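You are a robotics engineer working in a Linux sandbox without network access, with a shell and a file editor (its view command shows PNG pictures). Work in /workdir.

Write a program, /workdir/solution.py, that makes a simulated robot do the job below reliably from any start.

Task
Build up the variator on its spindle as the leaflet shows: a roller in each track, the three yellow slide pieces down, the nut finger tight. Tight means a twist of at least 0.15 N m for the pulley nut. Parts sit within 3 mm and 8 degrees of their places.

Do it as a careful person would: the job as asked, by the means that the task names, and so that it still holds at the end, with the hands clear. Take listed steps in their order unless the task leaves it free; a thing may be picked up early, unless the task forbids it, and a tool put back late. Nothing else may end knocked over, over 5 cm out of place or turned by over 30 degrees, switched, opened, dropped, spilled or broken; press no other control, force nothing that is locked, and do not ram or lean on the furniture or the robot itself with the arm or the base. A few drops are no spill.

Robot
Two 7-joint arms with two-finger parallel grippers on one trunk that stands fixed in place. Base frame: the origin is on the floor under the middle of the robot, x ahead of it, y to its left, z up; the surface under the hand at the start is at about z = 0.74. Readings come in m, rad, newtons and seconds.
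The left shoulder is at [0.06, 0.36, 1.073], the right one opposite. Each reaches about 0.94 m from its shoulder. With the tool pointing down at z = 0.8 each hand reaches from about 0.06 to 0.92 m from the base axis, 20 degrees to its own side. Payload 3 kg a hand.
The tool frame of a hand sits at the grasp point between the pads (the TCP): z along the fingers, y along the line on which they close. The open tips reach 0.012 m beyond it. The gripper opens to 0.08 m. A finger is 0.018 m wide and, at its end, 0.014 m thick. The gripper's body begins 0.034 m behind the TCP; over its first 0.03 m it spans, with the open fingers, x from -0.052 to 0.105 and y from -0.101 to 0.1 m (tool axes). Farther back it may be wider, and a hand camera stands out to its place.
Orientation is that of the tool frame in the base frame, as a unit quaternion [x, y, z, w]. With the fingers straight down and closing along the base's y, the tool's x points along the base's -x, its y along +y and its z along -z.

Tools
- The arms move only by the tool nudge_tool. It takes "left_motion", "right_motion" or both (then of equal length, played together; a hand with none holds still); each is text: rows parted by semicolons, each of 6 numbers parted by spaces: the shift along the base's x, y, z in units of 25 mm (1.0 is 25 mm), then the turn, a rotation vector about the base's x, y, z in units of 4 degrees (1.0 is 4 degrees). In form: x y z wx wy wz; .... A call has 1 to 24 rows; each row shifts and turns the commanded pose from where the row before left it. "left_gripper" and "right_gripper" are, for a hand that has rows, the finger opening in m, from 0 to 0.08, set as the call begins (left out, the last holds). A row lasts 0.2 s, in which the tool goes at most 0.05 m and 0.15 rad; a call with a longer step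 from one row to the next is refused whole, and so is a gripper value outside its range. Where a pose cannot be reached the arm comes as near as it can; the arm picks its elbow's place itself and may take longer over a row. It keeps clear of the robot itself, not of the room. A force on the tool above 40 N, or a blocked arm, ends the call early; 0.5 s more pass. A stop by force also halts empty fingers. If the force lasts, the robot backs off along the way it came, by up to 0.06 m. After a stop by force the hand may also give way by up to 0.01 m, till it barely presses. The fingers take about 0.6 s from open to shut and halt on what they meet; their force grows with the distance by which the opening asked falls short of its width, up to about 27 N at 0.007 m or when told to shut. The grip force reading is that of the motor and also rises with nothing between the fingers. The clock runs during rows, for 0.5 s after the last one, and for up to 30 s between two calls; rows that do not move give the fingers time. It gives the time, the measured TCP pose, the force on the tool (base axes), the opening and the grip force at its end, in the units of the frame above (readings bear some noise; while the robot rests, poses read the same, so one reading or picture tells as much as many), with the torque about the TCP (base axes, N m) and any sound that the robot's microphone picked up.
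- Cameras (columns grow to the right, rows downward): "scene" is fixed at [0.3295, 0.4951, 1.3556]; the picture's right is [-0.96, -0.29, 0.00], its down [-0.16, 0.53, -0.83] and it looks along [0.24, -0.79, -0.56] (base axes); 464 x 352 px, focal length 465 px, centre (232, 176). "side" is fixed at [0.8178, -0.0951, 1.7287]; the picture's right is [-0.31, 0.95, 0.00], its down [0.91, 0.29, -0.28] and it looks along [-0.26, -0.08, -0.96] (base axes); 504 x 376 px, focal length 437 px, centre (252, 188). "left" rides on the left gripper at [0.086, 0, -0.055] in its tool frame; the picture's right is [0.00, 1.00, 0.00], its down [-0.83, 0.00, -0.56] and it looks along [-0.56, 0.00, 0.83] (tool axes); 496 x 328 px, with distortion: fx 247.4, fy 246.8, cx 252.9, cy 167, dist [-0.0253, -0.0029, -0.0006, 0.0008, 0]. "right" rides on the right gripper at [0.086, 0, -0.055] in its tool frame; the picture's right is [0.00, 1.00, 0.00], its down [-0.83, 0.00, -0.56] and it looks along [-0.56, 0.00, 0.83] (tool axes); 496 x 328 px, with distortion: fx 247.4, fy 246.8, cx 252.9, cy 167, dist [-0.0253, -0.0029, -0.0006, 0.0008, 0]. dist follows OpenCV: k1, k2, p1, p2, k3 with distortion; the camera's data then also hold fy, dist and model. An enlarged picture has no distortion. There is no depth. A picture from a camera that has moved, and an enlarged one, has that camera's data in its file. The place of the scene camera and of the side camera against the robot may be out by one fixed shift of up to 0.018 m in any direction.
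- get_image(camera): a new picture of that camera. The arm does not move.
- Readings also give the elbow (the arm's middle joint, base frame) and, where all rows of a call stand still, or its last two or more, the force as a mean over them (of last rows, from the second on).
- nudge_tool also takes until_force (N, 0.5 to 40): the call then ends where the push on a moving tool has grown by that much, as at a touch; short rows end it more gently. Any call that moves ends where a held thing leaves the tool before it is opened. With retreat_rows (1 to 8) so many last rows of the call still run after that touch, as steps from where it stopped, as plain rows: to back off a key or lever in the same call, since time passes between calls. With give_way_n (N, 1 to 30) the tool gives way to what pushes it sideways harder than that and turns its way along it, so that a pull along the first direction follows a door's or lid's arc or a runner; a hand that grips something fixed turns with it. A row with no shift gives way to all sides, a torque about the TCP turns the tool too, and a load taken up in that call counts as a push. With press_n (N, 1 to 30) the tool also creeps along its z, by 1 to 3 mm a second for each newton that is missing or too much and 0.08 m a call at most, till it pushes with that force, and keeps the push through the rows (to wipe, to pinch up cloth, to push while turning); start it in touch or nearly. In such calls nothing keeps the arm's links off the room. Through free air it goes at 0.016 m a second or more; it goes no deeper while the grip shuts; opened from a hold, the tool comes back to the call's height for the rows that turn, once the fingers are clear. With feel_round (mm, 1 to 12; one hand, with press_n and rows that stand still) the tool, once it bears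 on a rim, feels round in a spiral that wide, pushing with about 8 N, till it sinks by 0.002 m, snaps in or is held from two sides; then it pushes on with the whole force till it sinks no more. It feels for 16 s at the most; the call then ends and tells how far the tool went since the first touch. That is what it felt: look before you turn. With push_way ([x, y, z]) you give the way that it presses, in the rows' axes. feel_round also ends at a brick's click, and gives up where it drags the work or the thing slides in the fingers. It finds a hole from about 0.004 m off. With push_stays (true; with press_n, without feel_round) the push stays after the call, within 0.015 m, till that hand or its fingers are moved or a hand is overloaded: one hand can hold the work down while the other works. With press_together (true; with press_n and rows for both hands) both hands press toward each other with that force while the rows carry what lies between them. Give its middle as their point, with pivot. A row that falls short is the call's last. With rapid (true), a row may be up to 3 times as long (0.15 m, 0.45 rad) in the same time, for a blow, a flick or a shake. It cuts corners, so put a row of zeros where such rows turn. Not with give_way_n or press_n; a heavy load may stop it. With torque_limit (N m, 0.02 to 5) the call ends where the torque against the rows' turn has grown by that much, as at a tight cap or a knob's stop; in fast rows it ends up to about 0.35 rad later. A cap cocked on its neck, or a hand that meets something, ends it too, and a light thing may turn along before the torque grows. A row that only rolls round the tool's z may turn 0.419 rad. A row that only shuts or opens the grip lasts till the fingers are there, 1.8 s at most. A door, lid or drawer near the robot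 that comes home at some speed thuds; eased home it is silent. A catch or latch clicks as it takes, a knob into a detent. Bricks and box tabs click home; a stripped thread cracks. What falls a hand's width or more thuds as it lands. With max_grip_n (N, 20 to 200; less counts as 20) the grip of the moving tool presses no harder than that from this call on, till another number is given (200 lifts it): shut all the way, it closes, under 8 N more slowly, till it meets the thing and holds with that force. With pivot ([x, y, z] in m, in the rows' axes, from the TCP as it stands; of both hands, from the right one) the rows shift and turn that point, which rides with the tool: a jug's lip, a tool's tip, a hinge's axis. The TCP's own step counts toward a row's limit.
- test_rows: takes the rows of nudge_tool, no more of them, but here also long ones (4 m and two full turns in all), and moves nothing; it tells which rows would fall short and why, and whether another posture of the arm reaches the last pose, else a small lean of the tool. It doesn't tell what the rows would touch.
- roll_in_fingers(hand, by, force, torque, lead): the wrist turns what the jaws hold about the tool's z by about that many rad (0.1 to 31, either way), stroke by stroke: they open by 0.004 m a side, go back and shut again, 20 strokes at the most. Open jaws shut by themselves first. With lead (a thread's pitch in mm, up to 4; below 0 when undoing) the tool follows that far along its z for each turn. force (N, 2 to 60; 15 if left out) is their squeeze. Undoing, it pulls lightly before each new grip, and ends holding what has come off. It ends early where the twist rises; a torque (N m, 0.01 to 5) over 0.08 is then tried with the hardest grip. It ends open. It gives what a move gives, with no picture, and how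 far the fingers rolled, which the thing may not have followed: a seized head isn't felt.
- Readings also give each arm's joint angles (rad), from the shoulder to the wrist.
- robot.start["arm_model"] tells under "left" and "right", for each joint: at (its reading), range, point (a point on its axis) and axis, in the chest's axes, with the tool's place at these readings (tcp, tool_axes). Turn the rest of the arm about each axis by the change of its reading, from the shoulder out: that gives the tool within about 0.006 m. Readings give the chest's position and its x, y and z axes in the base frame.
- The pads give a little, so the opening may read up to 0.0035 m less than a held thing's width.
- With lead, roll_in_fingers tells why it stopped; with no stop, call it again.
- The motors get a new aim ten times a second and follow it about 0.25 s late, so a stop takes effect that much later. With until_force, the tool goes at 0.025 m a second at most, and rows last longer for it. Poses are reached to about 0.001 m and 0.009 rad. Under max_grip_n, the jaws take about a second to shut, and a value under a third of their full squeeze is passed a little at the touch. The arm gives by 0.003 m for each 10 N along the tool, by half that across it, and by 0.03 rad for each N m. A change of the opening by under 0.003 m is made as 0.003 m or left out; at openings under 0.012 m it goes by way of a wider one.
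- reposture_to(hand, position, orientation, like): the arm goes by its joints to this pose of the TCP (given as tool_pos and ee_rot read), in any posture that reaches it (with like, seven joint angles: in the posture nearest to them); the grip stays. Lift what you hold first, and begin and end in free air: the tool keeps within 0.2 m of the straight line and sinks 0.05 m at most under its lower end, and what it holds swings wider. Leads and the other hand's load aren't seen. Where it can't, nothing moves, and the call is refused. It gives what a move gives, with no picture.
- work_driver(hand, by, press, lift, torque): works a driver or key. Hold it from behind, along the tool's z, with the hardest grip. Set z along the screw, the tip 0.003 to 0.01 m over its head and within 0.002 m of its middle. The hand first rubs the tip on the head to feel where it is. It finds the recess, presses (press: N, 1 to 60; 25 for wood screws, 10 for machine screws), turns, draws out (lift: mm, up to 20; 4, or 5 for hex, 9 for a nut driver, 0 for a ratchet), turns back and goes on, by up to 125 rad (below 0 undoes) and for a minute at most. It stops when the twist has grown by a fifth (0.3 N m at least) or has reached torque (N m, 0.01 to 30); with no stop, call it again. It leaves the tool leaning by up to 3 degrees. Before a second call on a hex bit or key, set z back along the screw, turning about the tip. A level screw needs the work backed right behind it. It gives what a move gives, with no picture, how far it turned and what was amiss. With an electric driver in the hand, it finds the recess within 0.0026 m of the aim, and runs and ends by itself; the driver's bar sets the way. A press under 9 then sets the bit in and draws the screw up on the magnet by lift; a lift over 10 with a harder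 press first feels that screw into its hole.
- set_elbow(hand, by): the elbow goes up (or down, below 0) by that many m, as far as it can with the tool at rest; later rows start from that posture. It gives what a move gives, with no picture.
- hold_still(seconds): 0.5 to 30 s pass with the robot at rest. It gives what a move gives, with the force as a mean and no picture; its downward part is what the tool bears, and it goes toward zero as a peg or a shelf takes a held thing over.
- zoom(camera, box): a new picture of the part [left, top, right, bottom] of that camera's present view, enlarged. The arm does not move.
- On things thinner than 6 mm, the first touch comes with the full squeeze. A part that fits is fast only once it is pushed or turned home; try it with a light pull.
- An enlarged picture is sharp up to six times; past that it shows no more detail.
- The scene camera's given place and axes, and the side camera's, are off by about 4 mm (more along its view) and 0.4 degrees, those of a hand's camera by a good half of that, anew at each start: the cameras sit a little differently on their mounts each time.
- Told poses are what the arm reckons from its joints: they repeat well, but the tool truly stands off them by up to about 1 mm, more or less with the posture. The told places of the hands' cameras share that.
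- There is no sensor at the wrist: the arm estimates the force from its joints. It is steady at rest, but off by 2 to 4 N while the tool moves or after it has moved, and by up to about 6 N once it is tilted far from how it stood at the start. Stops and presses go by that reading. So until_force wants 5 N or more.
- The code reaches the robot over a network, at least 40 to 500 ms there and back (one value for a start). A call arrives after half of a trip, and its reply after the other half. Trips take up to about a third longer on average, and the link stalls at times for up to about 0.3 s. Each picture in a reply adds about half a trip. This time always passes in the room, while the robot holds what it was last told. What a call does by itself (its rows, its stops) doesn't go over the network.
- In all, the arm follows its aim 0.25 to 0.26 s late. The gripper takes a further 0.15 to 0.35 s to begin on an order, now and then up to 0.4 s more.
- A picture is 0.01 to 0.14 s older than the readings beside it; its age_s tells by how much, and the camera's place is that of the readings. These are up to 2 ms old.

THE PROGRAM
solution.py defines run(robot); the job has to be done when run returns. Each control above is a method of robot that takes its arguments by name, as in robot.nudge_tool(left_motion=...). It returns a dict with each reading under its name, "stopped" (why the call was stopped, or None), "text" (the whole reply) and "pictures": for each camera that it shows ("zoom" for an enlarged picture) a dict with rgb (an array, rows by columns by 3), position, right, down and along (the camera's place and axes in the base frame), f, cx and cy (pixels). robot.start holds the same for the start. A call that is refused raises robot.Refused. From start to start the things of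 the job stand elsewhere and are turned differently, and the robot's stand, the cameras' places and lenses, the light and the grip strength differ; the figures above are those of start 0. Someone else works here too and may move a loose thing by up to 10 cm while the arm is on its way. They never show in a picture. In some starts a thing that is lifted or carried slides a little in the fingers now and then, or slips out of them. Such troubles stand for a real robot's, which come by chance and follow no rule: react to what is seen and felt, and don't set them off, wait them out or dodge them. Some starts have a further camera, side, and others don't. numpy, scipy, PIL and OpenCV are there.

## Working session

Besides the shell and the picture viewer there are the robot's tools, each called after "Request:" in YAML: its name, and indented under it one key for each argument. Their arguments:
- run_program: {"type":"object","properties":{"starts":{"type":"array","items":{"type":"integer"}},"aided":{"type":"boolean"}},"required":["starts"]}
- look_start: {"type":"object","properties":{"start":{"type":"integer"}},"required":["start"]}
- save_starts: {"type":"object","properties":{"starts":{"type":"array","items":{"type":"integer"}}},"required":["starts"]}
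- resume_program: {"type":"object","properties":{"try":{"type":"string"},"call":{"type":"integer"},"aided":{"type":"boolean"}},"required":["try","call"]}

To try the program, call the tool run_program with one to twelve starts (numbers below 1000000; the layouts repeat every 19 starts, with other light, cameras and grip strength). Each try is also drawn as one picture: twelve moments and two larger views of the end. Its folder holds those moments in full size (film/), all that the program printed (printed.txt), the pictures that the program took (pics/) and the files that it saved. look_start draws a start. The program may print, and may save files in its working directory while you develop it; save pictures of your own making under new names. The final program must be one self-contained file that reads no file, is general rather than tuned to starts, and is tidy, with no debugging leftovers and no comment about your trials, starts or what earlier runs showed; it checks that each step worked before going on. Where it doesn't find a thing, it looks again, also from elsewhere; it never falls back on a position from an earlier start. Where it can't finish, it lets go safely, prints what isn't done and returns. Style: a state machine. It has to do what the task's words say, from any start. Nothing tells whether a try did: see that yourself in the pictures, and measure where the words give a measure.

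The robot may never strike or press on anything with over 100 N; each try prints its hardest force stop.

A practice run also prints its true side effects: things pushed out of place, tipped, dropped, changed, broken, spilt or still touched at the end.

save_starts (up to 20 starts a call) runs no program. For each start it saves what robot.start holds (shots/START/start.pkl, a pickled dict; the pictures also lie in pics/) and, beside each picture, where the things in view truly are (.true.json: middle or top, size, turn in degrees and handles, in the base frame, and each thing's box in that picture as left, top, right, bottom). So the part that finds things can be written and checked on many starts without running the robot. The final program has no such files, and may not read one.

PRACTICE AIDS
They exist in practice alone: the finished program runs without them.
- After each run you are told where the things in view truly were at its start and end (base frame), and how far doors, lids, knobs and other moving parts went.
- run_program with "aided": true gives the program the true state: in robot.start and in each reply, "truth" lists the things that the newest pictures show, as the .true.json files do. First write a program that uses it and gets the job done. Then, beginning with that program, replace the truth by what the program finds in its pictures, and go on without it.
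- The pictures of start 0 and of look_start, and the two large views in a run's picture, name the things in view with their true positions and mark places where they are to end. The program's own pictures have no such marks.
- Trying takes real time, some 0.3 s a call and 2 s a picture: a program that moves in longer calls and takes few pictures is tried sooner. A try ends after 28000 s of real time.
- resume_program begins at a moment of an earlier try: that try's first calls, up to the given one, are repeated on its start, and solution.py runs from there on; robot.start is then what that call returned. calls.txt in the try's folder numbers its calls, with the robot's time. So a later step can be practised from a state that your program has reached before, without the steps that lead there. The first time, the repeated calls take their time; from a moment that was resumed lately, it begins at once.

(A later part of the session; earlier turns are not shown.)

```bash
cd /workdir/dev; cat p1_geometry.py p3_seeing.py; cat dbg.py lg.sh; ls ../runs | tail -30
```

```text
"""Builds up a variator on its spindle with the right arm.

The hand camera is calibrated on the spindle, every part is found by matching its shape to the
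edges in enlarged pictures, and a state machine takes the parts through the leaflet's steps:
boss, sliding sheave, six rollers, ramp plate, three slide pieces, washer, nut.
"""
import itertools
from collections import namedtuple
from dataclasses import dataclass, field
from functools import cached_property

import cv2
import numpy as np
from scipy.spatial.transform import Rotation

MM = 0.001
DEG = np.pi / 180
UP = np.array([0.0, 0.0, 1.0])


# ---------------------------------------------------------------- geometry

def unit(v):
    v = np.asarray(v, float)
    return v / np.maximum(np.linalg.norm(v, axis=-1, keepdims=True), 1e-12)


def pose(position=(0, 0, 0), turn=(0, 0, 0)):
    """A 4 x 4 pose, or a stack of them, from positions and rotation vectors."""
    position, turn = np.broadcast_arrays(np.asarray(position, float), np.asarray(turn, float))
    T = np.tile(np.eye(4), position.shape[:-1] + (1, 1))
    T[..., :3, :3] = Rotation.from_rotvec(np.array(turn)).as_matrix()
    T[..., :3, 3] = position
    return T


def frame(position, axes):
    """A pose from a position and its three axes."""
    return pose(position, Rotation.from_matrix(np.array(axes, float).T).as_rotvec())


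def upright(x, y, z, yaw=0.0):
    return pose((x, y, z), (0, 0, yaw))


def inverse(T):
    return np.linalg.inv(T)


def carry(T, points):
    shift = T[:3, 3] if T.ndim == 2 else T[:, None, :3, 3]
    return np.asarray(points) @ np.swapaxes(T[..., :3, :3], -1, -2) + shift


def stepped(T, step):
    """T shifted by step[:3] and turned about its own origin by step[3:], in the outer axes."""
    moved = pose(T[:3, 3] + step[:3], step[3:])
    moved[:3, :3] = moved[:3, :3] @ T[:3, :3]
    return moved


def wrapped(angle, period=2 * np.pi):
    return (angle + period / 2) % period - period / 2


def yaw_of(T):
    return np.arctan2(T[..., 1, 0] - T[..., 0, 1], T[..., 0, 0] + T[..., 1, 1])


def tilt_of(T):
    return np.arccos(np.clip(T[..., 2, 2], -1, 1))


def difference(T, U):
    """The step that takes T to U."""
    turn = Rotation.from_matrix(U[..., :3, :3] @ np.swapaxes(T[..., :3, :3], -1, -2)).as_rotvec()
    return np.concatenate([U[..., :3, 3] - T[..., :3, 3], turn], axis=-1)


def turn_onto(a, b):
    """The least turn that takes the direction a to b, as a rotation vector."""
    axis = np.cross(a, b) + (1e-9, 0, 0)
    return unit(axis) * np.arctan2(np.linalg.norm(axis), np.dot(a, b))


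def raised(T, height):
    return pose(np.multiply.outer(height, UP)) @ T


def backed(T, distance):
    return T @ pose(np.multiply.outer(-distance, UP))


def ring(radius, z, count=48):
    a = np.arange(count) * 2 * np.pi / count
    return np.c_[radius * np.cos(a), radius * np.sin(a), np.full(count, float(z))]


def lathe(profile, count=48):
    return np.array([ring(r, z, count) for r, z in profile])


def capped(rings):
    rings = np.array(rings, float)
    ends = [np.broadcast_to(r.mean(0), r.shape)[None] for r in (rings[0], rings[-1])]
    return np.concatenate([ends[0], rings, ends[1]])


def rectangle(x0, x1, y0, y1, z):
    return [(x0, y0, z), (x1, y0, z), (x1, y1, z), (x0, y1, z)]


def block(x0, x1, y0, y1, z0, z1):
    return capped([rectangle(x0, x1, y0, y1, z0), rectangle(x0, x1, y0, y1, z1)])


def spun(solid, degrees):
    return carry(upright(0, 0, 0, np.radians(degrees)), solid)


class Shape:
    """A body made of lofts (stacks of rings, in mm), with the edges that a camera can see of it.

    Its paint, if it has one, shows on at least the share of it that cover gives.
    """

    def __init__(self, solids, spacing, paint=None, cover=1.0):
        ends, normals, triangles = [], [], []
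        for solid in solids:
            a = np.asarray(solid, float) * MM
            b = np.roll(a, -1, 1)
            n = unit(np.cross(b[1:] - a[:-1], a[1:] - b[:-1]))
            ends += [np.stack([a[1:-1], b[1:-1]], 2), np.stack([a[:-1], a[1:]], 2)]
            normals += [np.stack([n[:-1], n[1:]], 2), np.stack([np.roll(n, 1, 1), n], 2)]
            triangles += [np.stack([a[:-1], b[:-1], b[1:]], 2), np.stack([a[:-1], b[1:], a[1:]], 2)]
        ends = np.concatenate([e.reshape(-1, 2, 3) for e in ends])
        normals = np.concatenate([n.reshape(-1, 2, 3) for n in normals])
        triangles = np.concatenate([t.reshape(-1, 3, 3) for t in triangles])
        area = np.linalg.norm(np.cross(triangles[:, 1] - triangles[:, 0], triangles[:, 2] - triangles[:, 0]), axis=1)
        self.triangles = triangles[area > 1e-11]
        self.corners = np.unique(self.triangles.reshape(-1, 3).round(6), axis=0)
        self.middle = (self.corners.min(0) + self.corners.max(0)) / 2
        self.radius = np.linalg.norm(self.corners - self.middle, axis=1).max()
        run = ends[:, 1] - ends[:, 0]
        length = np.linalg.norm(run, axis=1)
        bend = np.sum(normals[:, 0] * normals[:, 1], axis=1)
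        real = (length > 1e-5) & (bend < 0.9999) & (np.linalg.norm(normals, axis=2).min(1) > 0.5)
        counts = np.where(real, np.maximum(1, np.round(length / (spacing * MM))), 0).astype(int)
        edge = np.repeat(np.arange(len(ends)), counts)
        share = (np.arange(len(edge)) - np.repeat(np.cumsum(counts) - counts, counts) + 0.5) / counts[edge]
        self.points = ends[edge, 0] + run[edge] * share[:, None]
        self.tangents = unit(run[edge])
        self.normals = normals[edge]
        self.crease = bend[edge] < 0.9
        self.paint, self.cover = paint, cover
        self.inside = None if paint is None else self.middle + 0.85 * (self.skin(5) - self.middle)

    def skin(self, spacing):
        """Points all over the surface, about spacing (mm) apart."""
        points = [self.corners]
        for triangle in self.triangles:
            count = int(2 * np.ptp(triangle, axis=0).max() / (spacing * MM)) + 1
            u, v = np.triu_indices(count + 1)
            points.append(np.c_[u, v - u, count - v] @ triangle / count)
        points = np.concatenate(points)
        return points[np.unique(np.round(points / (spacing * MM)), axis=0, return_index=True)[1]]

    def edges(self, T, eye):
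        """Indices of the edge points that the body itself does not hide from the eye."""
        facing = np.einsum('ijk,ik->ij', self.normals, self.points - carry(inverse(T), eye))
        index = np.flatnonzero((facing[:, 0] * facing[:, 1] < 0) | self.crease)
        return index[~self.hides(T, eye, carry(T, self.points[index]))]

    def hides(self, T, eye, points):
        """Which of the points lie behind the body, seen from the eye."""
        to_body = inverse(T)
        eye = carry(to_body, eye)
        rays = carry(to_body, points) - eye
        near = np.linalg.norm(np.cross(unit(rays), self.middle - eye), axis=1) < self.radius
        hidden = np.zeros(len(rays), bool)
        if near.any():
            hidden[near] = self.depth(eye, rays[near]) < 0.997
        return hidden

    def depth(self, eye, rays):
        """How far along each ray, in its own lengths, the body is first met."""
        a, b, c = (self.triangles - eye).transpose(1, 0, 2)
        sides = [np.cross(a, b), np.cross(b, c), np.cross(c, a)]
        volume = np.sum(a * sides[1], axis=1)
        u, v, w = [rays.astype(np.float32) @ (s * np.sign(volume)[:, None]).T.astype(np.float32) for s in sides]
        ray, face = np.nonzero((u > 0) & (v > 0) & (w > 0))
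        depth = np.full(len(rays), np.inf)
        np.minimum.at(depth, ray, np.abs(volume[face]) / (u[ray, face] + v[ray, face] + w[ray, face]))
        return depth


def tube(inner, outer, bottom, top, place=np.eye(4)):
    return place @ pose((bottom + top) / 2 * MM * UP), (top - bottom) / 2 * MM * UP, inner * MM, outer * MM


def brick(x0, x1, y0, y1, z0, z1, degrees=0):
    low, high = np.array([(x0, y0, z0), (x1, y1, z1)]) * MM
    return pose(turn=degrees * DEG * UP) @ pose((low + high) / 2), (high - low) / 2, 0, 0


class Hull:
    """Tubes and bricks that enclose a thing."""

    def __init__(self, *pieces):
        self.pieces = [(np.float32(inverse(place)), np.float32(half), inner, outer) for place, half, inner, outer in pieces]
        corners = [carry(place, np.array(list(itertools.product((-1, 1), repeat=3))) * (half + (outer, outer, 0)))
                   for place, half, _, outer in pieces]
        self.corners = np.concatenate(corners)

    def distance(self, points):
        """How far each point, given in the thing's own axes, is from it."""
        least = np.inf
        for to_piece, half, inner, outer in self.pieces:
            x, y, z = np.maximum(np.abs(carry(to_piece, points)) - half, 0).T
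            radius = np.hypot(x, y)
            least = np.minimum(least, np.hypot(np.maximum(np.maximum(radius - outer, inner - radius), 0), z))
        return least


# ---------------------------------------------------------------- seeing

Fit = namedtuple('Fit', 'pose score')
HEADINGS = 8
SURE = 0.28
BEYOND_DOUBT = 0.4
TINTS = [(MAT, (0, 0)), (GREY, (-0.18, -0.12)), (GREEN, (0.42, 0.28)), (GOLD, (-0.35, 0.72)), (GOLD, (-0.24, 0.26)),
         (WOOD, (-0.40, 0.18))]


class View:
    """A picture with the pose of its camera."""

    def __init__(self, picture, mount_error, mat_tint=None):
        self.rgb = np.asarray(picture['rgb'])
        self.height, self.width = self.rgb.shape[:2]
        self.told = frame(picture['position'], [picture['right'], picture['down'], picture['along']])
        self.focal = np.array([picture['f'], picture.get('fy', picture['f'])], float)
        self.centre = np.array([picture['cx'], picture['cy']], float) - 0.5
        self.dist = np.array(picture.get('dist', np.zeros(5)), float)
        exposure = 100 / max(np.median(self.rgb), 30)
        self.smooth = cv2.GaussianBlur(16 * np.sqrt(self.rgb.astype(np.float32) * np.float32(exposure) + 6), (0, 0), 0.9)
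        self.grain = float(np.median(np.linalg.norm(self.smooth[1:] - self.smooth[:-1], axis=2)))
        self.mat_tint = mat_tint
        self.screens = []
        self.correct(mount_error)

    def correct(self, mount_error):
        self.T = self.told @ mount_error
        self.eye = self.T[:3, 3]

    def project(self, points):
        p = (np.asarray(points, float) - self.eye) @ self.T[:3, :3]
        z = np.maximum(p[..., 2], 1e-3)
        x, y = p[..., 0] / z, p[..., 1] / z
        if self.dist.any():
            k1, k2, p1, p2, k3 = self.dist[:5]
            r2 = np.minimum(x * x + y * y, 2.5)
            gain = 1 + r2 * (k1 + r2 * (k2 + r2 * k3))
            x, y = (x * gain + 2 * p1 * x * y + p2 * (r2 + 2 * x * x),
                    y * gain + 2 * p2 * x * y + p1 * (r2 + 2 * y * y))
        return np.stack([x, y], -1) * self.focal + self.centre

    def rays(self, pixels):
        xy = (np.asarray(pixels, float).reshape(-1, 2) - self.centre) / self.focal
        if self.dist.any():
            xy = cv2.undistortPoints(xy[:, None], np.eye(3), self.dist)[:, 0]
        return np.c_[xy, np.ones(len(xy))] @ self.T[:3, :3].T

    def on_level(self, pixels, z):
        rays = self.rays(pixels)
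        return self.eye + rays * ((z - self.eye[2]) / rays[:, 2])[:, None]

    def pixels_per_m(self, point):
        return self.focal[0] / ((point - self.eye) @ self.T[:3, 2])

    def inside(self, pixels, margin=2):
        return np.all((pixels >= margin) & (pixels <= np.array([self.width, self.height]) - 1 - margin), axis=-1)

    @staticmethod
    def sample(image, pixels):
        grid = np.asarray(pixels, np.float32)
        return cv2.remap(image, grid[..., 0], grid[..., 1], cv2.INTER_LINEAR, borderMode=cv2.BORDER_REPLICATE)

    def tint(self):
        """The colour without its brightness: the logarithms of green over red and of green over blue."""
        light = np.log(cv2.GaussianBlur(self.rgb.astype(np.float32), (0, 0), 1.2) + 8)
        return light[..., 1:2] - light[..., ::2]

    @cached_property
    def paints(self):
        """For each pixel, the paint whose tint is nearest, given how the mat looks in this light."""
        names, tints = zip(*TINTS)
        misses = self.tint()[:, :, None] - np.float32(np.add(tints, self.mat_tint))
        return np.uint8(names)[np.argmin(np.sum(misses ** 2, axis=3), axis=2)]

    def trust(self, slope):
        """From 0 to 1: how surely a slope of the picture's colour is an edge."""
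        excess = np.maximum(slope - self.grain - 0.3, 0)
        return excess / (excess + 2.0)

    def shows(self, points):
        """Which of the points are in the picture and behind none of its screens."""
        shown = self.inside(self.project(points), 3)
        for shape, place in self.screens:
            shown[shown] = ~shape.hides(place, self.eye, points[shown])
        return shown

    def outline(self, shape, T):
        """The shape's edge points in sight: their places, their pixels and their normals in the picture."""
        index = shape.edges(T, self.eye)
        index = index[self.shows(carry(T, shape.points[index]))]
        points = carry(T, shape.points[index])
        pixels = self.project(points)
        along = unit(self.project(points + 1e-4 * shape.tangents[index] @ T[:3, :3].T) - pixels)
        return points, pixels, np.c_[-along[:, 1], along[:, 0]]

    def share_in_sight(self, shape, T):
        return np.mean(self.shows(carry(T, shape.points[shape.edges(T, self.eye)])))

    def drawn_toward(self, shape, T, expected, most):
        """T moved along the line of sight, on which one picture says little, toward the pose that was expected."""
        middle = carry(T, shape.middle)
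        ray = unit(middle - self.eye)
        return pose(ray * np.clip((carry(expected, shape.middle) - middle) @ ray, -most, most)) @ T

    def find_edges(self, pixels, normal, reach):
        """Along each normal: the offset to the picture's edge, and the trust in that edge."""
        if not len(pixels):
            return np.zeros(0), np.zeros(0)
        along = np.c_[normal[:, 1], -normal[:, 0]]
        steps = np.arange(-reach - 1.5, reach + 1.6, 0.5)
        line = pixels[:, None] + steps[None, :, None] * normal[:, None]
        profile = sum(self.sample(self.smooth, line + k * along[:, None]) for k in (-2, -1, 0, 1, 2)) / 5
        slope = np.linalg.norm(profile[:, 2:] - profile[:, :-2], axis=2)
        left, mid, right = slope[:, :-2], slope[:, 1:-1], slope[:, 2:]
        offsets = steps[2:-2]
        merit = np.where((mid >= left) & (mid > right), self.trust(mid), 0)
        best = np.argmax(merit * np.exp(-0.5 * (offsets / reach) ** 2), axis=1)
        pick = np.arange(len(best)), best
        fine = 0.25 * (left[pick] - right[pick]) / np.minimum(left[pick] - 2 * mid[pick] + right[pick], -1e-6)
        return offsets[best] + np.clip(fine, -0.5, 0.5), merit[pick]

    @cached_property
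    def headings(self):
        """Half-size maps of the evidence for an edge, one for each direction of its normal."""
        gx, gy = (cv2.Sobel(self.smooth, cv2.CV_32F, *order) / 8 for order in ((1, 0), (0, 1)))
        maps = []
        for angle in np.arange(HEADINGS) * np.pi / HEADINGS:
            c, s = np.float32(np.cos(angle)), np.float32(np.sin(angle))
            across, along = np.linalg.norm(gx * c + gy * s, axis=2), np.linalg.norm(gy * c - gx * s, axis=2)
            evidence = self.trust(across) * across ** 2 / (across ** 2 + 4 * along ** 2 + 1e-6)
            maps.append(cv2.GaussianBlur(evidence, (0, 0), 1.5)[::2, ::2])
        return np.array(maps)

    def painted(self, shape, T):
        """From 0 to 1: how fully the picture has the shape's paint where the pose puts it."""
        if shape.paint is None:
            return 1.0
        points = carry(T, shape.inside[::1 + len(shape.inside) // 200])
        columns, rows = np.round(self.project(points[self.shows(points)])).astype(int).T
        return min(1.0, np.sum(self.paints[rows, columns] == shape.paint) / max(len(rows), 8) / shape.cover)


def slide_over(view, shape, T, radius):
    """The best match among all level shifts of a pose up to radius."""
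    _, pixels, normal = view.outline(shape, T)
    if len(pixels) < 20:
        return Fit(T, 0.0)
    keep = slice(None, None, 1 + len(pixels) // 250)
    heading = np.round(np.arctan2(normal[keep, 1], normal[keep, 0]) / np.pi * HEADINGS).astype(int) % HEADINGS
    middle = carry(T, shape.middle)
    span = int(radius * view.pixels_per_m(middle) / 2) + 1
    padded = np.pad(view.headings, ((0, 0), (span, span + 1), (span, span + 1)))
    total = np.zeros((2 * span + 1, 2 * span + 1), np.float32)
    for k, (u, v) in zip(heading, np.round(pixels[keep] / 2).astype(int)):
        total += padded[k, v:v + 2 * span + 1, u:u + 2 * span + 1]
    row, column = np.unravel_index(np.argmax(total), total.shape)
    moved = view.on_level(view.project(middle) + 2 * (np.array([column, row]) - span), middle[2])[0]
    T = pose(moved - middle) @ T
    return Fit(T, float(total[row, column]) / len(heading) * view.painted(shape, T))


def robust_step(jacobian, residual, weight, scale, prior, offset):
    """A least-squares step that lets stray edges go and keeps near the prior (given as inverse spreads)."""
    step = np.zeros(jacobian.shape[1])
    for _ in range(5):
        w = weight / (1 + ((residual - jacobian @ step) / scale) ** 2) / scale ** 2
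        step = np.linalg.solve(jacobian.T @ (jacobian * w[:, None]) + prior.T @ prior,
                               jacobian.T @ (w * residual) - prior.T @ prior @ offset)
    return step


def edge_terms(view, shape, T, reach, pivot):
    """How the shape's edges miss the picture's, and how a shift and a turn about pivot would move them."""
    points, pixels, normal = view.outline(shape, T)
    offset, trust = view.find_edges(pixels, normal, reach)
    gradient = np.stack([np.sum((view.project(points + 1e-5 * axis) - pixels) * normal, axis=1) / 1e-5
                         for axis in np.eye(3)], axis=1)
    jacobian = np.c_[gradient, np.cross(points - pivot, gradient)]
    return jacobian, offset, trust * min(1, 80 / max(len(points), 1))


def agreement(view, shape, T):
    """From 0 to 1: how well the picture shows the shape's edges and paint where they should be."""
    _, pixels, normal = view.outline(shape, T)
    if len(pixels) < 20:
        return 0.0
    offset, trust = view.find_edges(pixels, normal, 3)
    width = max(0.9, 0.16 * MM * view.pixels_per_m(T[:3, 3]))
    return float(np.mean(trust * np.exp(-0.5 * (offset / width) ** 2))) * view.painted(shape, T)


def refine(views, shape, T, slack, axes=np.eye(3), spin=None):
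    """Fits the shape's edges to the pictures; slack gives the spreads (mm, degrees) of the start pose in axes."""
    spread = np.array(slack, float) * (MM, MM, MM, DEG, DEG, DEG)
    prior = np.kron(np.eye(2), axes.T) / spread[:, None]
    if spin is not None:
        prior = np.vstack([prior, np.r_[0, 0, 0, T[:3, :3] @ spin] / (0.01 * DEG)])
    total = np.zeros(6)
    for reach in (10, 7, 5, 4, 3, 2):
        pivot = carry(T, shape.middle)
        terms = [edge_terms(view, shape, T, reach, pivot) for view in views]
        jacobian, offset, weight = (np.concatenate(column) for column in zip(*terms))
        step = robust_step(jacobian, offset, weight, reach / 4, prior, total)
        total += step
        T = pose(pivot + step[:3], step[3:]) @ pose(-pivot) @ T
    return Fit(T, float(np.mean([agreement(view, shape, T) for view in views])))


def best_fit(view, shape, poses, radius, slack, axes=np.eye(3), spin=None, tries=3):
    """Slides each pose over the picture and refines the most promising ones."""
    rough = sorted((slide_over(view, shape, T, radius) for T in poses), key=lambda fit: -fit.score)
    fits = [refine([view], shape, fit.pose, slack, axes, spin) for fit in rough[:tries]]
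    return max(fits, key=lambda fit: fit.score)


FREE = (6, 6, 6, 10, 10, 10)
LEVEL = (6, 6, 0.01, 0.01, 0.01, 10)
TURNING = (0.01, 0.01, 0.01, 0.01, 0.01, 3)


def recognise(view, kind, point, level, table, radius, known=()):
    """The best fit of a kind of part about a point, and whether it lies plainly on the table."""
    rough = sorted((slide_over(view, kind.shape, T, radius) for T in kind.ways_to_lie(point, level) + list(known)),
                   key=lambda fit: -fit.score)
    results = []
    for fit in rough[:6 if kind.fallen or kind.lean else 3]:
        fit = refine([view], kind.shape, fit.pose, FREE, spin=kind.spin)
        results.append((fit, False))
        lying = kind.at_rest(fit.pose, table)
        middle, height = carry(fit.pose, kind.shape.middle), carry(lying, kind.shape.middle)[2]
        if abs(middle[2] - height) < 0.04 * np.linalg.norm(middle - view.eye):
            lying = pose(view.on_level(view.project(middle), height)[0] - carry(lying, kind.shape.middle)) @ lying
            results.append((refine([view], kind.shape, lying, LEVEL, spin=kind.spin), True))
    return max(results, key=lambda result: result[0].score * (1.2 if result[1] else 1))


def calibrate(fixture_views, finger_views, fixture, mount_error):
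    """The hand camera's true seat and the fixture's pose, from pictures of the fixture and of the fingertips."""
    prior = np.diag(1 / np.array([4 * MM] * 3 + [0.5 * DEG] * 3 + [20 * MM] * 3 + [5 * DEG]))
    total = np.zeros(10)
    for reach in (24, 16, 10, 6, 4, 3, 2, 2):
        sights = [(view, FIXTURE, fixture) for view in fixture_views]
        sights += [(view, PAD, place) for view, places in finger_views for place in places]
        rows = []
        for view, shape, T in sights:
            view.correct(mount_error)
            by_camera, offset, weight = edge_terms(view, shape, T, reach, view.eye)
            by_fixture = np.zeros((len(offset), 4))
            if shape is FIXTURE:
                by_fixture[:, :3] = by_camera[:, :3]
                by_fixture[:, 3] = by_camera[:, 5] + np.cross(view.eye - T[:3, 3], by_camera[:, :3])[:, 2]
            else:
                weight = weight * 0.05
            rows.append((np.c_[-by_camera @ np.kron(np.eye(2), view.T[:3, :3]), by_fixture], offset, weight))
        jacobian, offset, weight = (np.concatenate(column) for column in zip(*rows))
        step = robust_step(jacobian, offset, weight, reach / 4, prior, total)
        total += step
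        mount_error = mount_error @ pose(step[:3], step[3:6])
        fixture = stepped(fixture, np.r_[step[6:9], 0, 0, step[9]])
    for view in fixture_views:
        view.correct(mount_error)
    return mount_error, Fit(fixture, min(agreement(view, FIXTURE, fixture) for view in fixture_views))


# ---- debugging wrapper
import time as _time
np.set_printoptions(precision=1,suppress=True,linewidth=200)
_log=open('log.txt','w')
_arm=[None]
def LOG(*a):
    t=_arm[0].reading['time'] if _arm[0] else 0
    _log.write(f'{t:6.0f} {_time.process_time():4.0f} '+' '.join(str(round(float(x),2)) if isinstance(x,(float,np.floating)) else str(x) for x in a)+'\n'); _log.flush()
_print=print
def print(*a): LOG('>>',*a); _print(*[str(x)[:110] for x in a]) if not str(a[0]).startswith('fitted') else None
def six(T,U=np.eye(4)):
    d=difference(U,T); return np.r_[d[:3]/MM,d[3:]/DEG]
def _wrap(cls,name,after):
    f=getattr(cls,name) if cls else globals()[name]
    def g(*a,**k):
        r=f(*a,**k); after(r,*a,**k); return r
    g.__name__=name
    setattr(cls,name,g) if cls else globals().__setitem__(name,g)
def _g(g): return None if not g else (g.part.kind.name,round(float(g.cost)),'direct' if g.direct else 'fetch',(g.tool[:3,3]*1000).round().tolist(),'yaw',round(yaw_of(g.tool@DOWN)/DEG),'lean',round(tilt_of(g.tool@DOWN)/DEG))
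_wrap(Job,'__init__',lambda r,s,*a:_arm.__setitem__(0,s.arm))
_wrap(Job,'calibrate',lambda r,s:LOG('calibrated',six(s.arm.mount_error),six(s.bench.fixture),s.arm.mat_tint*100))
_wrap(Job,'survey',lambda r,s:LOG('survey',[k.name for k in STEPS if s.bench.missing(k)],[(p.kind.name[:5],*(p.middle*1000).round().astype(int).tolist(),round(yaw_of(p.pose)/DEG),round(p.kind.askew(p.pose)/DEG),round(p.score,2)) for p in s.bench.loose()]))
_wrap(Job,'choose',lambda r,s:LOG('choose',r.__name__,_g(s.grasp) if r.__name__=='approach' else ''))
_wrap(Job,'approach',lambda r,s:LOG('approach',r.__name__,six(s.part.pose),s.part.on_table,_g(s.grasp)))
_wrap(Job,'take',lambda r,s:LOG('taken',s.arm.gap*1000))
_wrap(Arm,'creep',lambda r,s,T:LOG('  creep',r,six(s.tool,T),np.array(s.reading['right_force'])) if r else None)
_sih=Job.see_in_hand
_bf=best_fit
_last=[0]
def best_fit(*a,**k):
    r=_bf(*a,**k); _last[0]=r.score; return r
def _see(s):
    h=s.held.copy(); r=_sih(s); LOG('  in hand',r,_last[0],six(s.held,h)); return r
Job.see_in_hand=_see
_wrap(Job,'see_sheave',lambda r,s:LOG('  sheave',_last[0],six(s.bench.seated(SHEAVE)[0].pose,s.bench.fixture)[[0,1,5]],[round(wrapped(yaw_of(p.pose)-yaw_of(s.bench.seated(SHEAVE)[0].pose),120*DEG)/DEG,1) for p in s.bench.seated(PLATE)]))
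_sr=Job.sits_right
def _sits(s,part,view):
    global best_fit
    keep=best_fit; got=[]
    def bf(*a,**k):
        r=keep(*a,**k); got.append(r); return r
    best_fit=bf
    r=_sr(s,part,view); best_fit=keep
    st=s.bench.own_seat(part); LOG('  sits',part.kind.name,r,got[0].score,np.r_[(inverse(st)@got[0].pose)[:3,3]*1000,part.kind.askew(got[0].pose)/DEG,wrapped(yaw_of(got[0].pose)-yaw_of(st),(part.kind.period or 1)*DEG)/DEG]); return r
Job.sits_right=_sits
_wrap(Job,'let_go',lambda r,s,w:LOG('  let go at',six(raised(s.arm.tool,-HOVER)@s.held,s.part.pose)))
def _call(r,s,control,*a,**k):
    if control=='roll_in_fingers': LOG('  roll',r,s.reading.get('fingers rolled'),six(s.tool)[:3],s.gap*1000)
    elif r and 'as much as was asked' not in r: LOG('  STOP',control,r,six(s.tool),s.reading.get('stops so far'))
    for key in s.reading:
        if 'sound' in key or 'heard' in key: LOG('  SOUND',key,s.reading[key])
_wrap(Arm,'call',_call)
import pickle as _pk
_trace=open('trace.txt','w'); _n=[0]
def _call2(r,s,control,*a,**k):
    _n[0]+=1
    _trace.write(f"{s.reading['time']:6.1f} {s.side[0]} {control[:5]} tool {six(s.tool)[:3]} yaw {yaw_of(s.tool@DOWN)/DEG:.0f} aim-tool {six(s.aim,s.tool)} F {np.array(s.reading[s.side+'_force'])} gap {s.gap*1000:.1f} q {np.round(s.angles,2).tolist()} {sorted(k.keys()-{'hand','position','orientation','like','right_motion'})} {r or ''}\n"); _trace.flush()
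_wrap(Arm,'call',_call2)
def _viewdump(v): return dict(rgb=v.rgb,T=v.T,told=v.told,focal=v.focal,centre=v.centre,dist=v.dist,tool=v.tool,screens=[(next((n for n,o in globals().items() if o is sh or getattr(o,'shape',None) is sh),None),T) for sh,T in v.screens])
_fits=open('fits.pkl','wb')
def _keep(v,k,f,tag):
    _pk.dump((_arm[0].reading['time'],k.name+' '+tag,f.pose,f.score,f.score>SURE,dict(_viewdump(v),mat_tint=v.mat_tint)),_fits); _fits.flush()
def _rec(r,v,k,*a):
    LOG('  looks',k.name,r[0].score,r[1]); _keep(v,k,r[0],'rec')
_wrap(None,'recognise',_rec)
def _bf2(r,v,shape,*a,**kw):
    k=next((k for k in STEPS if k.shape is shape or (shape is RIBS and k is SHEAVE)),None)
    if k: _keep(v,k,r,'fit')
_wrap(None,'best_fit',_bf2)
def _state(s):
    b=s.bench
    return dict(fixture=b.fixture,parts=[(p.kind.name,p.pose,p.seated,p.on_table,p.score,p.missed) for p in b.parts],boards=[tuple(x) for x in b.boards],wall=b.wall,top=b.top,litter=b.litter.astype(np.float16),free=b.free.astype(np.float16),
        mount=s.arm.mount,mount_error=s.arm.mount_error,mat_tint=s.arm.mat_tint,reading={k:v for k,v in s.arm.reading.items() if k!='pictures'},start=s.arm.robot.start)
def _dump(name): return lambda r,s:_pk.dump(_state(s),open(name,'wb')) if s.bench else None
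import os as _os
_wrap(Job,'survey',lambda r,s:_dump('survey.pkl' if _os.path.exists('first.pkl') else 'first.pkl')(r,s))
_wrap(Job,'give_up',_dump('end.pkl'))
MOST_SETBACKS=12
#!/bin/bash
# lg.sh run from to : log without the routine lines
awk -v a=${2:-0} -v b=${3:-99999} '$1>=a && $1<=b' /workdir/runs/$1/log.txt | cut -c1-${4:-170} | sed 's/  */ /g'
019_start0
020_start0
020_start1
021_start0
022_start0
023_start0
024_start0
024_start1
025_start0
025_start1
026_start0
026_start1
027_start2
027_start3
027_start4
027_start5
027_start6
027_start7
028_start10
028_start11
028_start12
028_start3
028_start8
028_start9
029_start10
029_start11
029_start12
029_start3
029_start8
029_start9
```

```bash
cd /workdir/dev; grep -n "roll \|>>\|sits nut" ../runs/029_start9/log.txt | tail -70 | cut -c1-260; cat ../runs/029_start9/printed.txt | tail -20
```

```text
65:   167   33 >> fitted the sliding sheave
77:   201   36 >> fitted the roller
89:   233   39 >> fitted the roller
101:   269   42 >> fitted the roller
113:   301   45 >> fitted the roller
125:   337   49 >> fitted the roller
137:   366   52 >> fitted the roller
154:   405   57 >> set the ramp plate aside
164:   440   61 >> fitted the ramp plate
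174:   466   63 >> fitted the slide piece
184:   494   66 >> fitted the slide piece
194:   523   68 >> fitted the slide piece
203:   548   69 >> fitted the washer
211:   634   71   roll None 17.63 [ 482.9 -184.7  837.9] 29.6
212:   634   72   sits nut False 0.69 [ -0.1  -0.1   4.9   0.  -19.7]
213:   704   72   roll None 18.85 [ 482.9 -184.8  834.5] 29.6
214:   704   73   sits nut True 0.66 [ -0.1  -0.1   1.2   0.2 -20.4]
215:   768   73   roll None 15.71 [ 482.9 -185.1  833. ] 29.8
216:   768   74   sits nut True 0.69 [-0.2 -0.   0.9  0.3 19.3]
217:   790   74   roll the twist at the wrist rose to the torque asked for 0.21 [ 482.6 -185.4  833.4] 33.8
218:   790   74   sits nut True 0.63 [ 0.6  0.1  0.9  0.5 18.6]
219:   861   74   roll None 19.02 [ 483.2 -184.9  833.8] 30.2
220:   861   75   sits nut True 0.67 [-0.1 -0.2  1.1  0.2 16.2]
221:   935   75   roll None 14.66 [ 483.3 -184.8  834.1] 30.7
222:   935   76   sits nut True 0.67 [ 0.1 -0.1  0.8  0.3 14. ]
223:   995   76   roll None 11.69 [ 483.3 -184.7  836.2] 30.2
224:   995   77   sits nut True 0.69 [-0.2 -0.2  1.1  0.2 12.1]
225:  1058   77   roll None 15.71 [ 482.7 -185.9  835.7] 30.7
226:  1058   78   sits nut True 0.7 [ 0.1 -0.2  1.   0.1 10.9]
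227:  1061   78 >> tighten: the nut does not screw down
233:  1090   80   roll the twist at the wrist rose to the torque asked for 0.04 [ 482.8 -185.   834.4] 29.8
234:  1090   81   sits nut True 0.67 [-0.  -0.4  0.8  0.2 10.6]
235:  1160   81   roll None 6.21 [ 482.4 -185.   834.8] 29.8
236:  1160   82   sits nut True 0.68 [-0.  -0.3  1.   0.3  9.1]
237:  1214   82   roll it turns too hard, or the strokes slip, at about 0.21 N m 5.66 [ 482.3 -185.3  837.2] 30.2
238:  1214   82   sits nut True 0.63 [ 0.1 -0.4  0.9  0.3  8.3]
239:  1275   82   roll it turns too hard, or the strokes slip, at about 0.15 N m 6.68 [ 482.5 -185.1  842.6] 32.0
240:  1275   83   sits nut True 0.65 [ 0.2 -0.5  0.8  0.3  8. ]
241:  1278   83   roll the jaws are shut, and hold nothing 0.0 [ 482.5 -185.1  842.6] 0.0
242:  1278   84   sits nut True 0.64 [ 0.1 -0.4  0.8  0.2  8.1]
243:  1282   84   roll the jaws are shut, and hold nothing 0.0 [ 482.5 -185.1  842.6] 0.0
244:  1282   85   sits nut True 0.63 [ 0.1 -0.4  0.8  0.1  8.1]
245:  1285   85   roll the jaws are shut, and hold nothing 0.0 [ 482.5 -185.1  842.6] 0.0
246:  1285   85   sits nut True 0.63 [ 0.1 -0.4  0.8  0.2  8.1]
247:  1288   85   roll the jaws are shut, and hold nothing 0.0 [ 482.5 -185.1  842.6] 0.0
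248:  1288   86   sits nut True 0.63 [ 0.1 -0.4  0.8  0.1  8.1]
249:  1290   86 >> tighten: the nut does not screw down
255:  1367   88   roll None 9.41 [ 481.8 -185.   835.4] 30.4
256:  1367   89   sits nut True 0.65 [ 0.3 -0.3  0.7  0.3  7.4]
257:  1390   89   roll the twist at the wrist rose to the torque asked for 1.06 [ 483.1 -185.4  835.8] 29.4
258:  1390   90   sits nut True 0.68 [-0.2 -0.4  1.   0.2  7. ]
259:  1450   90   roll None 13.61 [ 482.3 -184.9  837.1] 29.4
260:  1450   91   sits nut True 0.7 [ 0.1 -0.1  1.1  0.2  6.6]
261:  1516   91   roll None 12.58 [ 483.4 -185.3  837.3] 29.4
262:  1516   91   sits nut True 0.69 [-0.2 -0.1  1.2  0.2  5.8]
263:  1583   91   roll None 12.58 [ 482.2 -186.   839.2] 29.3
264:  1583   92   sits nut True 0.71 [-0.1 -0.2  1.2  0.2  5.2]
265:  1659   92   roll None 10.46 [ 482.5 -185.7  840.5] 29.3
266:  1659   93   sits nut True 0.63 [ 0.4 -0.2  0.7  0.7  5.5]
267:  1721   93   roll None 15.71 [ 483.3 -184.3  839.3] 29.3
268:  1721   94   sits nut True 0.69 [-0.3  0.1  1.1  0.2  6.1]
269:  1790   94   roll None 15.71 [ 482.2 -186.   840.2] 29.3
270:  1790   95   sits nut True 0.71 [ 0.1 -0.2  1.   0.2  6.9]
271:  1792   95 >> tighten: the nut does not screw down
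277:  1821   97   roll the twist at the wrist rose to the torque asked for 0.02 [ 482.8 -184.6  834.4] 29.6
278:  1821   98   sits nut True 0.63 [ 0.4 -0.1  0.7  0.4  6.4]
279:  1883   98   roll the twist at the wrist rose to the torque asked for 7.31 [ 483.1 -184.9  834.3] 29.6
280:  1883   99   sits nut True 0.67 [ 0.2 -0.5  0.9  0.3  5.5]
281:  1886   99 >> tightened the nut
283:  1887   99 >> the variator is built up and the nut is tight
set the roller aside
set the washer aside
set the ramp plate aside
tighten: the nut does not screw down
tighten: the nut does not screw down
tighten: the nut does not screw down
tightened the nut
the variator is built up and the nut is tight
```

```bash
cd /workdir/dev; for r in 026_start0 026_start1 027_start6 027_start7 029_start3 029_start10 029_start11 029_start12; do echo == $r; grep "  roll \|sits nut" ../runs/$r/log.txt | cut -c1-230| sed 's/  */ /g'; done
```

```text
== 026_start0
 748 81 roll None 18.33 [ 632.6 -184.8 836.5] 29.8
 748 81 sits nut False 0.73 [-0.5 -0.2 4.5 0.2 -0.7]
 808 81 roll None 15.71 [ 633. -184.9 833.9] 29.8
 808 82 sits nut True 0.7 [-0.6 -0.3 1.1 0.2 -1.6]
 850 82 roll the twist at the wrist rose to the torque asked for 3.63 [ 632.6 -185.1 833.2] 30.4
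 850 83 sits nut True 0.67 [ 0.1 0. 0.8 0.4 18.2]
 882 83 roll the twist at the wrist rose to the torque asked for 1.59 [ 632.6 -185.1 832.9] 30.7
 882 84 sits nut True 0.65 [ 0.1 0. 0.8 0.3 17. ]
== 026_start1
 775 77 roll None 17.8 [ 682.9 -235.2 837.5] 29.5
 775 78 sits nut False 0.75 [-0. 0.1 5.1 0.1 -1.1]
 835 78 roll None 15.71 [ 682.9 -234.8 834.4] 29.5
 835 79 sits nut True 0.69 [ 0. 0.2 1.6 0. -1.8]
 878 79 roll the twist at the wrist rose to the torque asked for 4.1 [ 683. -235.1 833.4] 30.6
 878 80 sits nut True 0.65 [ -0.4 -0.4 0.9 0.2 -13.7]
 901 80 roll the twist at the wrist rose to the torque asked for 1.1 [ 683. -235. 833.3] 30.6
 901 80 sits nut True 0.7 [ -0.5 0.1 0.8 0.1 -14.6]
== 027_start6
 755 133 roll None 17.28 [ 483.5 -284.9 837.8] 29.6
 755 134 sits nut False 0.74 [-0.4 0.1 4.7 0.1 29.7]
 816 134 roll None 15.71 [ 483.6 -284.4 834.7] 29.6
 816 135 sits nut True 0.69 [-0.4 -0. 1.9 0.1 29. ]
 858 135 roll the twist at the wrist rose to the torque asked for 4.54 [ 483.6 -284.4 833.7] 30.3
 858 135 sits nut True 0.68 [ 0.2 0.1 0.6 0.3 -12.7]
 931 135 roll None 6.62 [ 483.4 -284.2 834.2] 30.3
 931 136 sits nut True 0.73 [ 0. 0.4 0.6 0.5 -15.8]
 982 136 roll the twist at the wrist rose to the torque asked for 3.58 [ 483.3 -284.4 834.1] 30.0
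 982 137 sits nut True 0.7 [ -0.5 0.7 0.7 0.3 -17. ]
 1020 137 roll the twist at the wrist rose to the torque asked for 5.13 [ 482.8 -284.9 833.4] 30.0
 1020 138 sits nut True 0.67 [ 0.2 -0. 0.7 0.2 -17.9]
== 027_start7
 665 81 roll None 17.98 [ 582.5 -285.5 837.2] 29.7
 665 82 sits nut False 0.75 [ -0.2 -0.1 5. 0.1 -10.9]
 726 82 roll None 15.71 [ 582.6 -285.2 833.7] 29.7
 726 83 sits nut True 0.73 [ -0. -0. 1.9 0.1 -12. ]
 768 83 roll the twist at the wrist rose to the torque asked for 4.1 [ 582.4 -285.2 833. ] 30.4
 768 84 sits nut True 0.74 [ 0.5 0.1 0.8 0.1 -12.9]
 781 84 roll the twist at the wrist rose to the torque asked for 0.04 [ 582.3 -285.3 833. ] 29.7
 781 85 sits nut True 0.73 [ 0.5 -0.1 0.8 0.2 -13.2]
== 029_start3
 680 81 roll None 17.8 [ 633.2 -234.9 837.6] 29.6
 680 82 sits nut False 0.73 [-0.4 -0. 4.6 0.2 -1.5]
 741 82 roll None 15.71 [ 633.4 -234.6 835.8] 30.4
 741 83 sits nut True 0.75 [-0.5 -0. 1.6 0.1 -0.4]
 791 83 roll the twist at the wrist rose to the torque asked for 7.1 [ 632.6 -235.8 835.7] 30.2
 791 83 sits nut True 0.74 [ -0.6 -0.2 1.2 0.3 -10.8]
 833 83 roll the twist at the wrist rose to the torque asked for 1.8 [ 633.2 -235.2 836.4] 29.5
 833 84 sits nut True 0.74 [ -0.6 -0. 0.9 0.2 -12.8]
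== 029_start10
 700 84 roll None 17.63 [ 483.2 -184.4 838. ] 29.6
 700 85 sits nut False 0.7 [ 0.1 -0.3 4.8 0.1 -20.2]
 761 85 roll None 15.71 [ 483.5 -184.8 835.6] 29.6
 761 85 sits nut True 0.71 [ -0.1 -0.2 1.6 0.1 -20.8]
 804 85 roll the twist at the wrist rose to the torque asked for 4.54 [ 483. -185.2 834.4] 30.3
 804 86 sits nut True 0.7 [ 0.3 0.1 0.7 0.4 15.9]
 869 86 roll None 11.36 [ 482.8 -184.7 834.4] 29.6
 869 87 sits nut True 0.71 [ 0.4 -0. 0.9 0.2 14. ]
 900 87 roll the twist at the wrist rose to the torque asked for 1.05 [ 483.1 -185. 834.4] 30.3
 900 88 sits nut True 0.69 [ 0.1 -0.1 1. 0. 12.8]
 961 88 roll None 13.79 [ 483.1 -184.9 834.2] 29.6
 961 89 sits nut True 0.72 [-0. -0.1 0.9 0.1 11.5]
 1014 89 roll the twist at the wrist rose to the torque asked for 8.26 [ 482.7 -184.2 834.7] 31.4
 1014 90 sits nut True 0.7 [-0. -0.3 0.9 0.1 10.5]
 1085 90 roll the twist at the wrist rose to the torque asked for 8.26 [ 482.6 -184.7 834.4] 30.3
 1085 91 sits nut True 0.71 [ 0. -0.3 1.1 0.3 9.1]
== 029_start11
 670 89 roll None 18.15 [ 583.5 -284.5 836.6] 29.7
 670 90 sits nut False 0.76 [ 0.4 0.1 4.7 0.1 -20.9]
 732 90 roll None 15.71 [ 583.7 -283.9 833.5] 29.7
 732 91 sits nut True 0.73 [ 0.5 0.2 1.6 0.1 -21.4]
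 793 91 roll None 7.33 [ 582.6 -284.5 834.3] 30.2
 793 92 sits nut True 0.74 [ 0.7 -0.1 0.6 0.1 -10.4]
 862 92 roll None 15.36 [ 583.4 -282.8 834.9] 34.3
 862 93 sits nut True 0.74 [ 0.5 0.3 0.9 0. -12.2]
 929 93 roll None 12.41 [ 583.5 -284.3 835. ] 32.7
 929 94 sits nut True 0.74 [ 0.5 0.1 0.7 0.2 -14.1]
 972 94 roll the twist at the wrist rose to the torque asked for 3.19 [ 583.8 -284.3 835.6] 29.7
 972 94 sits nut True 0.72 [ -0.2 -0.2 0.9 0.2 -15.6]
 1048 95 roll the twist at the wrist rose to the torque asked for 15.76 [ 583.9 -284.2 834.8] 30.0
 1048 95 sits nut True 0.71 [ -0.2 0. 0.7 0.2 -17. ]
== 029_start12
 601 72 roll None 17.8 [ 583.2 -184. 836.8] 29.7
 601 73 sits nut False 0.73 [-0.3 -0.2 5. 0. -0.6]
 670 73 roll None 18.85 [ 583. -184.3 833.3] 29.7
 670 73 sits nut True 0.71 [-0.1 0.2 1. 0.1 -1.8]
 740 73 roll None 12.58 [ 582. -184.7 835.4] 29.9
 740 74 sits nut True 0.73 [ -0.3 0.1 0.7 0.1 -14.5]
 759 74 roll the twist at the wrist rose to the torque asked for 0.02 [ 582.3 -185.1 835.2] 29.7
 759 75 sits nut True 0.68 [ 0.3 -0. 0.8 0.2 -14.6]
 781 75 roll the twist at the wrist rose to the torque asked for 1.05 [ 583.4 -184.4 835.4] 29.7
 781 76 sits nut True 0.72 [ 0.1 -0.1 0.7 0.1 -15.8]
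```

```bash
cd /workdir/runs/029_start9; ls; grep -n "roll_in" calls.txt | head -5 | cut -c1-300; tail -3 calls.txt | cut -c1-200; ls ../029_start8; cd ../../dev; cat dv.py ed.py build.sh; cat o6.py
```

```text
calls.txt
film
film.png
first.pkl
fits.pkl
log.txt
pics
printed.txt
solution.py
trace.txt
396:396 633.9 s roll_in_fingers
398:398 704.0 s roll_in_fingers
400:400 768.5 s roll_in_fingers
402:402 790.0 s roll_in_fingers
404:404 861.0 s roll_in_fingers
481 1885.6 s nudge_tool
482 1887.0 s reposture_to
483 1887.1 s zoom
calls.txt
end.pkl
film
film.png
first.pkl
fits.pkl
log.txt
pics
printed.txt
solution.py
survey.pkl
trace.txt
"""offline helpers"""
import sys,pickle,glob,os,types,numpy as np,cv2,json
src=''.join(open(f).read() for f in sorted(glob.glob('/workdir/dev/'+os.environ.get('OLD','')+'p[1-7]_*.py')))
S=types.ModuleType('S'); sys.modules['S']=S
exec(compile(src,'S','exec'),S.__dict__)
globals().update({k:v for k,v in S.__dict__.items() if not k.startswith('__')})
np.set_printoptions(precision=1,suppress=True,linewidth=200)
KIND={k.name+s:k for k in STEPS for s in ('',' rec',' fit')}
def six(T,U=np.eye(4)):
    d=difference(U,T); return np.r_[d[:3]/MM,d[3:]/DEG]
def mkview(d):
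    T=d['told']
    v=View(dict(rgb=d['rgb'],position=T[:3,3],right=T[:3,0],down=T[:3,1],along=T[:3,2],f=d['focal'][0],fy=d['focal'][1],cx=d['centre'][0]+.5,cy=d['centre'][1]+.5,dist=d['dist']),inverse(T)@d['T'],d.get('mat_tint'))
    v.tool=d['tool']
    v.screens=[(getattr(getattr(S,n),'shape',getattr(S,n)),T) for n,T in d['screens'] if n]
    return v
def fits(run):
    f=open(f'/workdir/runs/{run}/fits.pkl','rb')
    while True:
        try: yield pickle.load(f)
        except EOFError: return
def draw(v,items,scale=2):
    im=cv2.resize(v.rgb[...,::-1].copy(),None,fx=scale,fy=scale,interpolation=cv2.INTER_CUBIC)
    for (shape,T),c in zip(items,[(0,0,255),(255,255,0),(255,0,255),(0,255,255)]*9):
        for p in v.outline(shape,T)[1]: cv2.circle(im,tuple(int(round((x+.5)*scale-.5)) for x in p),1,c,-1)
    return im
def sheet(ims,cols,path='/tmp/m.png'):
    while len(ims)%cols: ims.append(ims[0]*0)
    cv2.imwrite(path,np.vstack([np.hstack(ims[i:i+cols]) for i in range(0,len(ims),cols)]))
def job(run,name='first.pkl'):
    d=pickle.load(open(f'/workdir/runs/{run}/{name}','rb'))
    robot=types.SimpleNamespace(start=d['start'])
    j=Job(robot); j.arm.reading=d['reading']; j.arm.aim=j.arm.tool; j.arm.mount=d['mount']; j.arm.mount_error=d['mount_error']; j.arm.mat_tint=d['mat_tint']
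    b=j.bench=Bench(d['fixture']); b.parts=[Part(KIND[n],*r) for n,*r in d['parts']]; b.boards=[Board(*x) for x in d['boards']]
    b.wall,b.top,b.litter,b.free=d['wall'],d['top'],d['litter'].astype(float),d['free'].astype(float)
    j.planner=Planner(j.arm,b); return j
def g_(g): return None if not g else (g.part.kind.name,round(float(g.cost)),'direct' if g.direct else 'fetch',(g.tool[:3,3]*1000).round().tolist(),'yaw',round(yaw_of(g.tool@DOWN)/DEG),'lean',round(tilt_of(g.tool@DOWN)/DEG))
NAMES={'pulley boss':BOSS,'sliding sheave':SHEAVE,'roller weight':ROLLER,'ramp plate':PLATE,'slide piece':SLIDE,'pulley washer':WASHER,'pulley nut':NUT}
def truth(k):
    things=[]
    for f in glob.glob(f'/workdir/shots/{k}/pics/*.true.json'):
        for t in json.load(open(f))['things']:
            if not any(t['name']==o['name'] and np.allclose(t['centre'],o['centre'],atol=.002) for o in things): things.append(t)
    return things
def mock(k):
    start=pickle.load(open(f'/workdir/shots/{k}/start.pkl','rb'))
    j=Job(types.SimpleNamespace(start=start)); th=truth(k)
    sp=sorted([t['centre'] for t in th if t['name']=='steel plate']); y0=sp[0][1]-.302
    xy=np.array([t['centre'][:2] for t in th if t['name'] in NAMES])
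    x0=max([sp[0][0]+d for d in (.143,.018,-.107)],key=lambda x:np.abs(xy-(x,y0)).max(1).min()-0.1*abs(xy[:,0].mean()-x))
    b=j.bench=Bench(upright(x0,y0,.74)); b.wall=y0-.35
    b.boards=[Board(upright(x0+.238,y0+.47,.74),.15),Board(upright(max(x0+.18,xy[xy[:,1]<y0+.17,0].max()+.03),y0-.05,.74),.216)]
    for t in th:
        if t['name']=='leaflet' and t['centre'][1]<y0+.25:
            yaw=(t['yaw']+90)*DEG; b.boards.append(Board(upright(t['centre'][0]-.0913*np.cos(yaw),t['centre'][1]-.0913*np.sin(yaw),.74,yaw),.216))
        if t['name'] in NAMES:
            kind=NAMES[t['name']]; T=upright(0,0,0,(t['yaw']+(30 if kind in (SHEAVE,PLATE,NUT) else 0))*DEG)
            b.parts.append(Part(kind,kind.standing(pose(np.array(t['centre'])-carry(T,kind.shape.middle))@T,b.table)))
    cells=b.places(np.mgrid[0:660,0:840].T)
    b.top=(cells[...,0]>x0-.23)&(cells[...,1]>b.wall)&(cells[...,1]<y0+.24)&(cells[...,0]<x0+.17)
    b.free=distance_to(~b.top)
    j.planner=Planner(j.arm,b); return j
def sub(f,a,b):
    s=open(f).read(); assert s.count(a)==1,(f,a,s.count(a)); open(f,'w').write(s.replace(a,b))
def between(f,a,b,new):
    s=open(f).read(); i=s.index(a); k=s.index(b,i); open(f,'w').write(s[:i]+new+s[k:])
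#!/bin/bash
cd /workdir/dev
cat p1_geometry.py p2_shapes.py p3_seeing.py p4_arm.py p5_bench.py p6_planner.py p7_job.py $@ > ../solution.py
python3 -c "import runpy; runpy.run_path('../solution.py')"; rm -f log.txt trace.txt fits.pkl
from dv import *
run=sys.argv[1]; ts=[float(x) for x in sys.argv[2].split(',')]; only=sys.argv[3] if len(sys.argv)>3 else ''
ims=[]
for t,name,T,score,ok,d in fits(run):
    if any(abs(t-x)<1.01 for x in ts) and only in name:
        v=mkview(d); im=draw(v,[(KIND[name].shape,T)],0.9)
        cv2.putText(im,f'{t:.0f} {name} {score:.2f} {ok}',(4,14),0,0.5,(0,255,255),1); ims.append(im); print(t,name,round(score,2),ok,six(T),v.eye*1000)
sheet(ims[:12],3)
```

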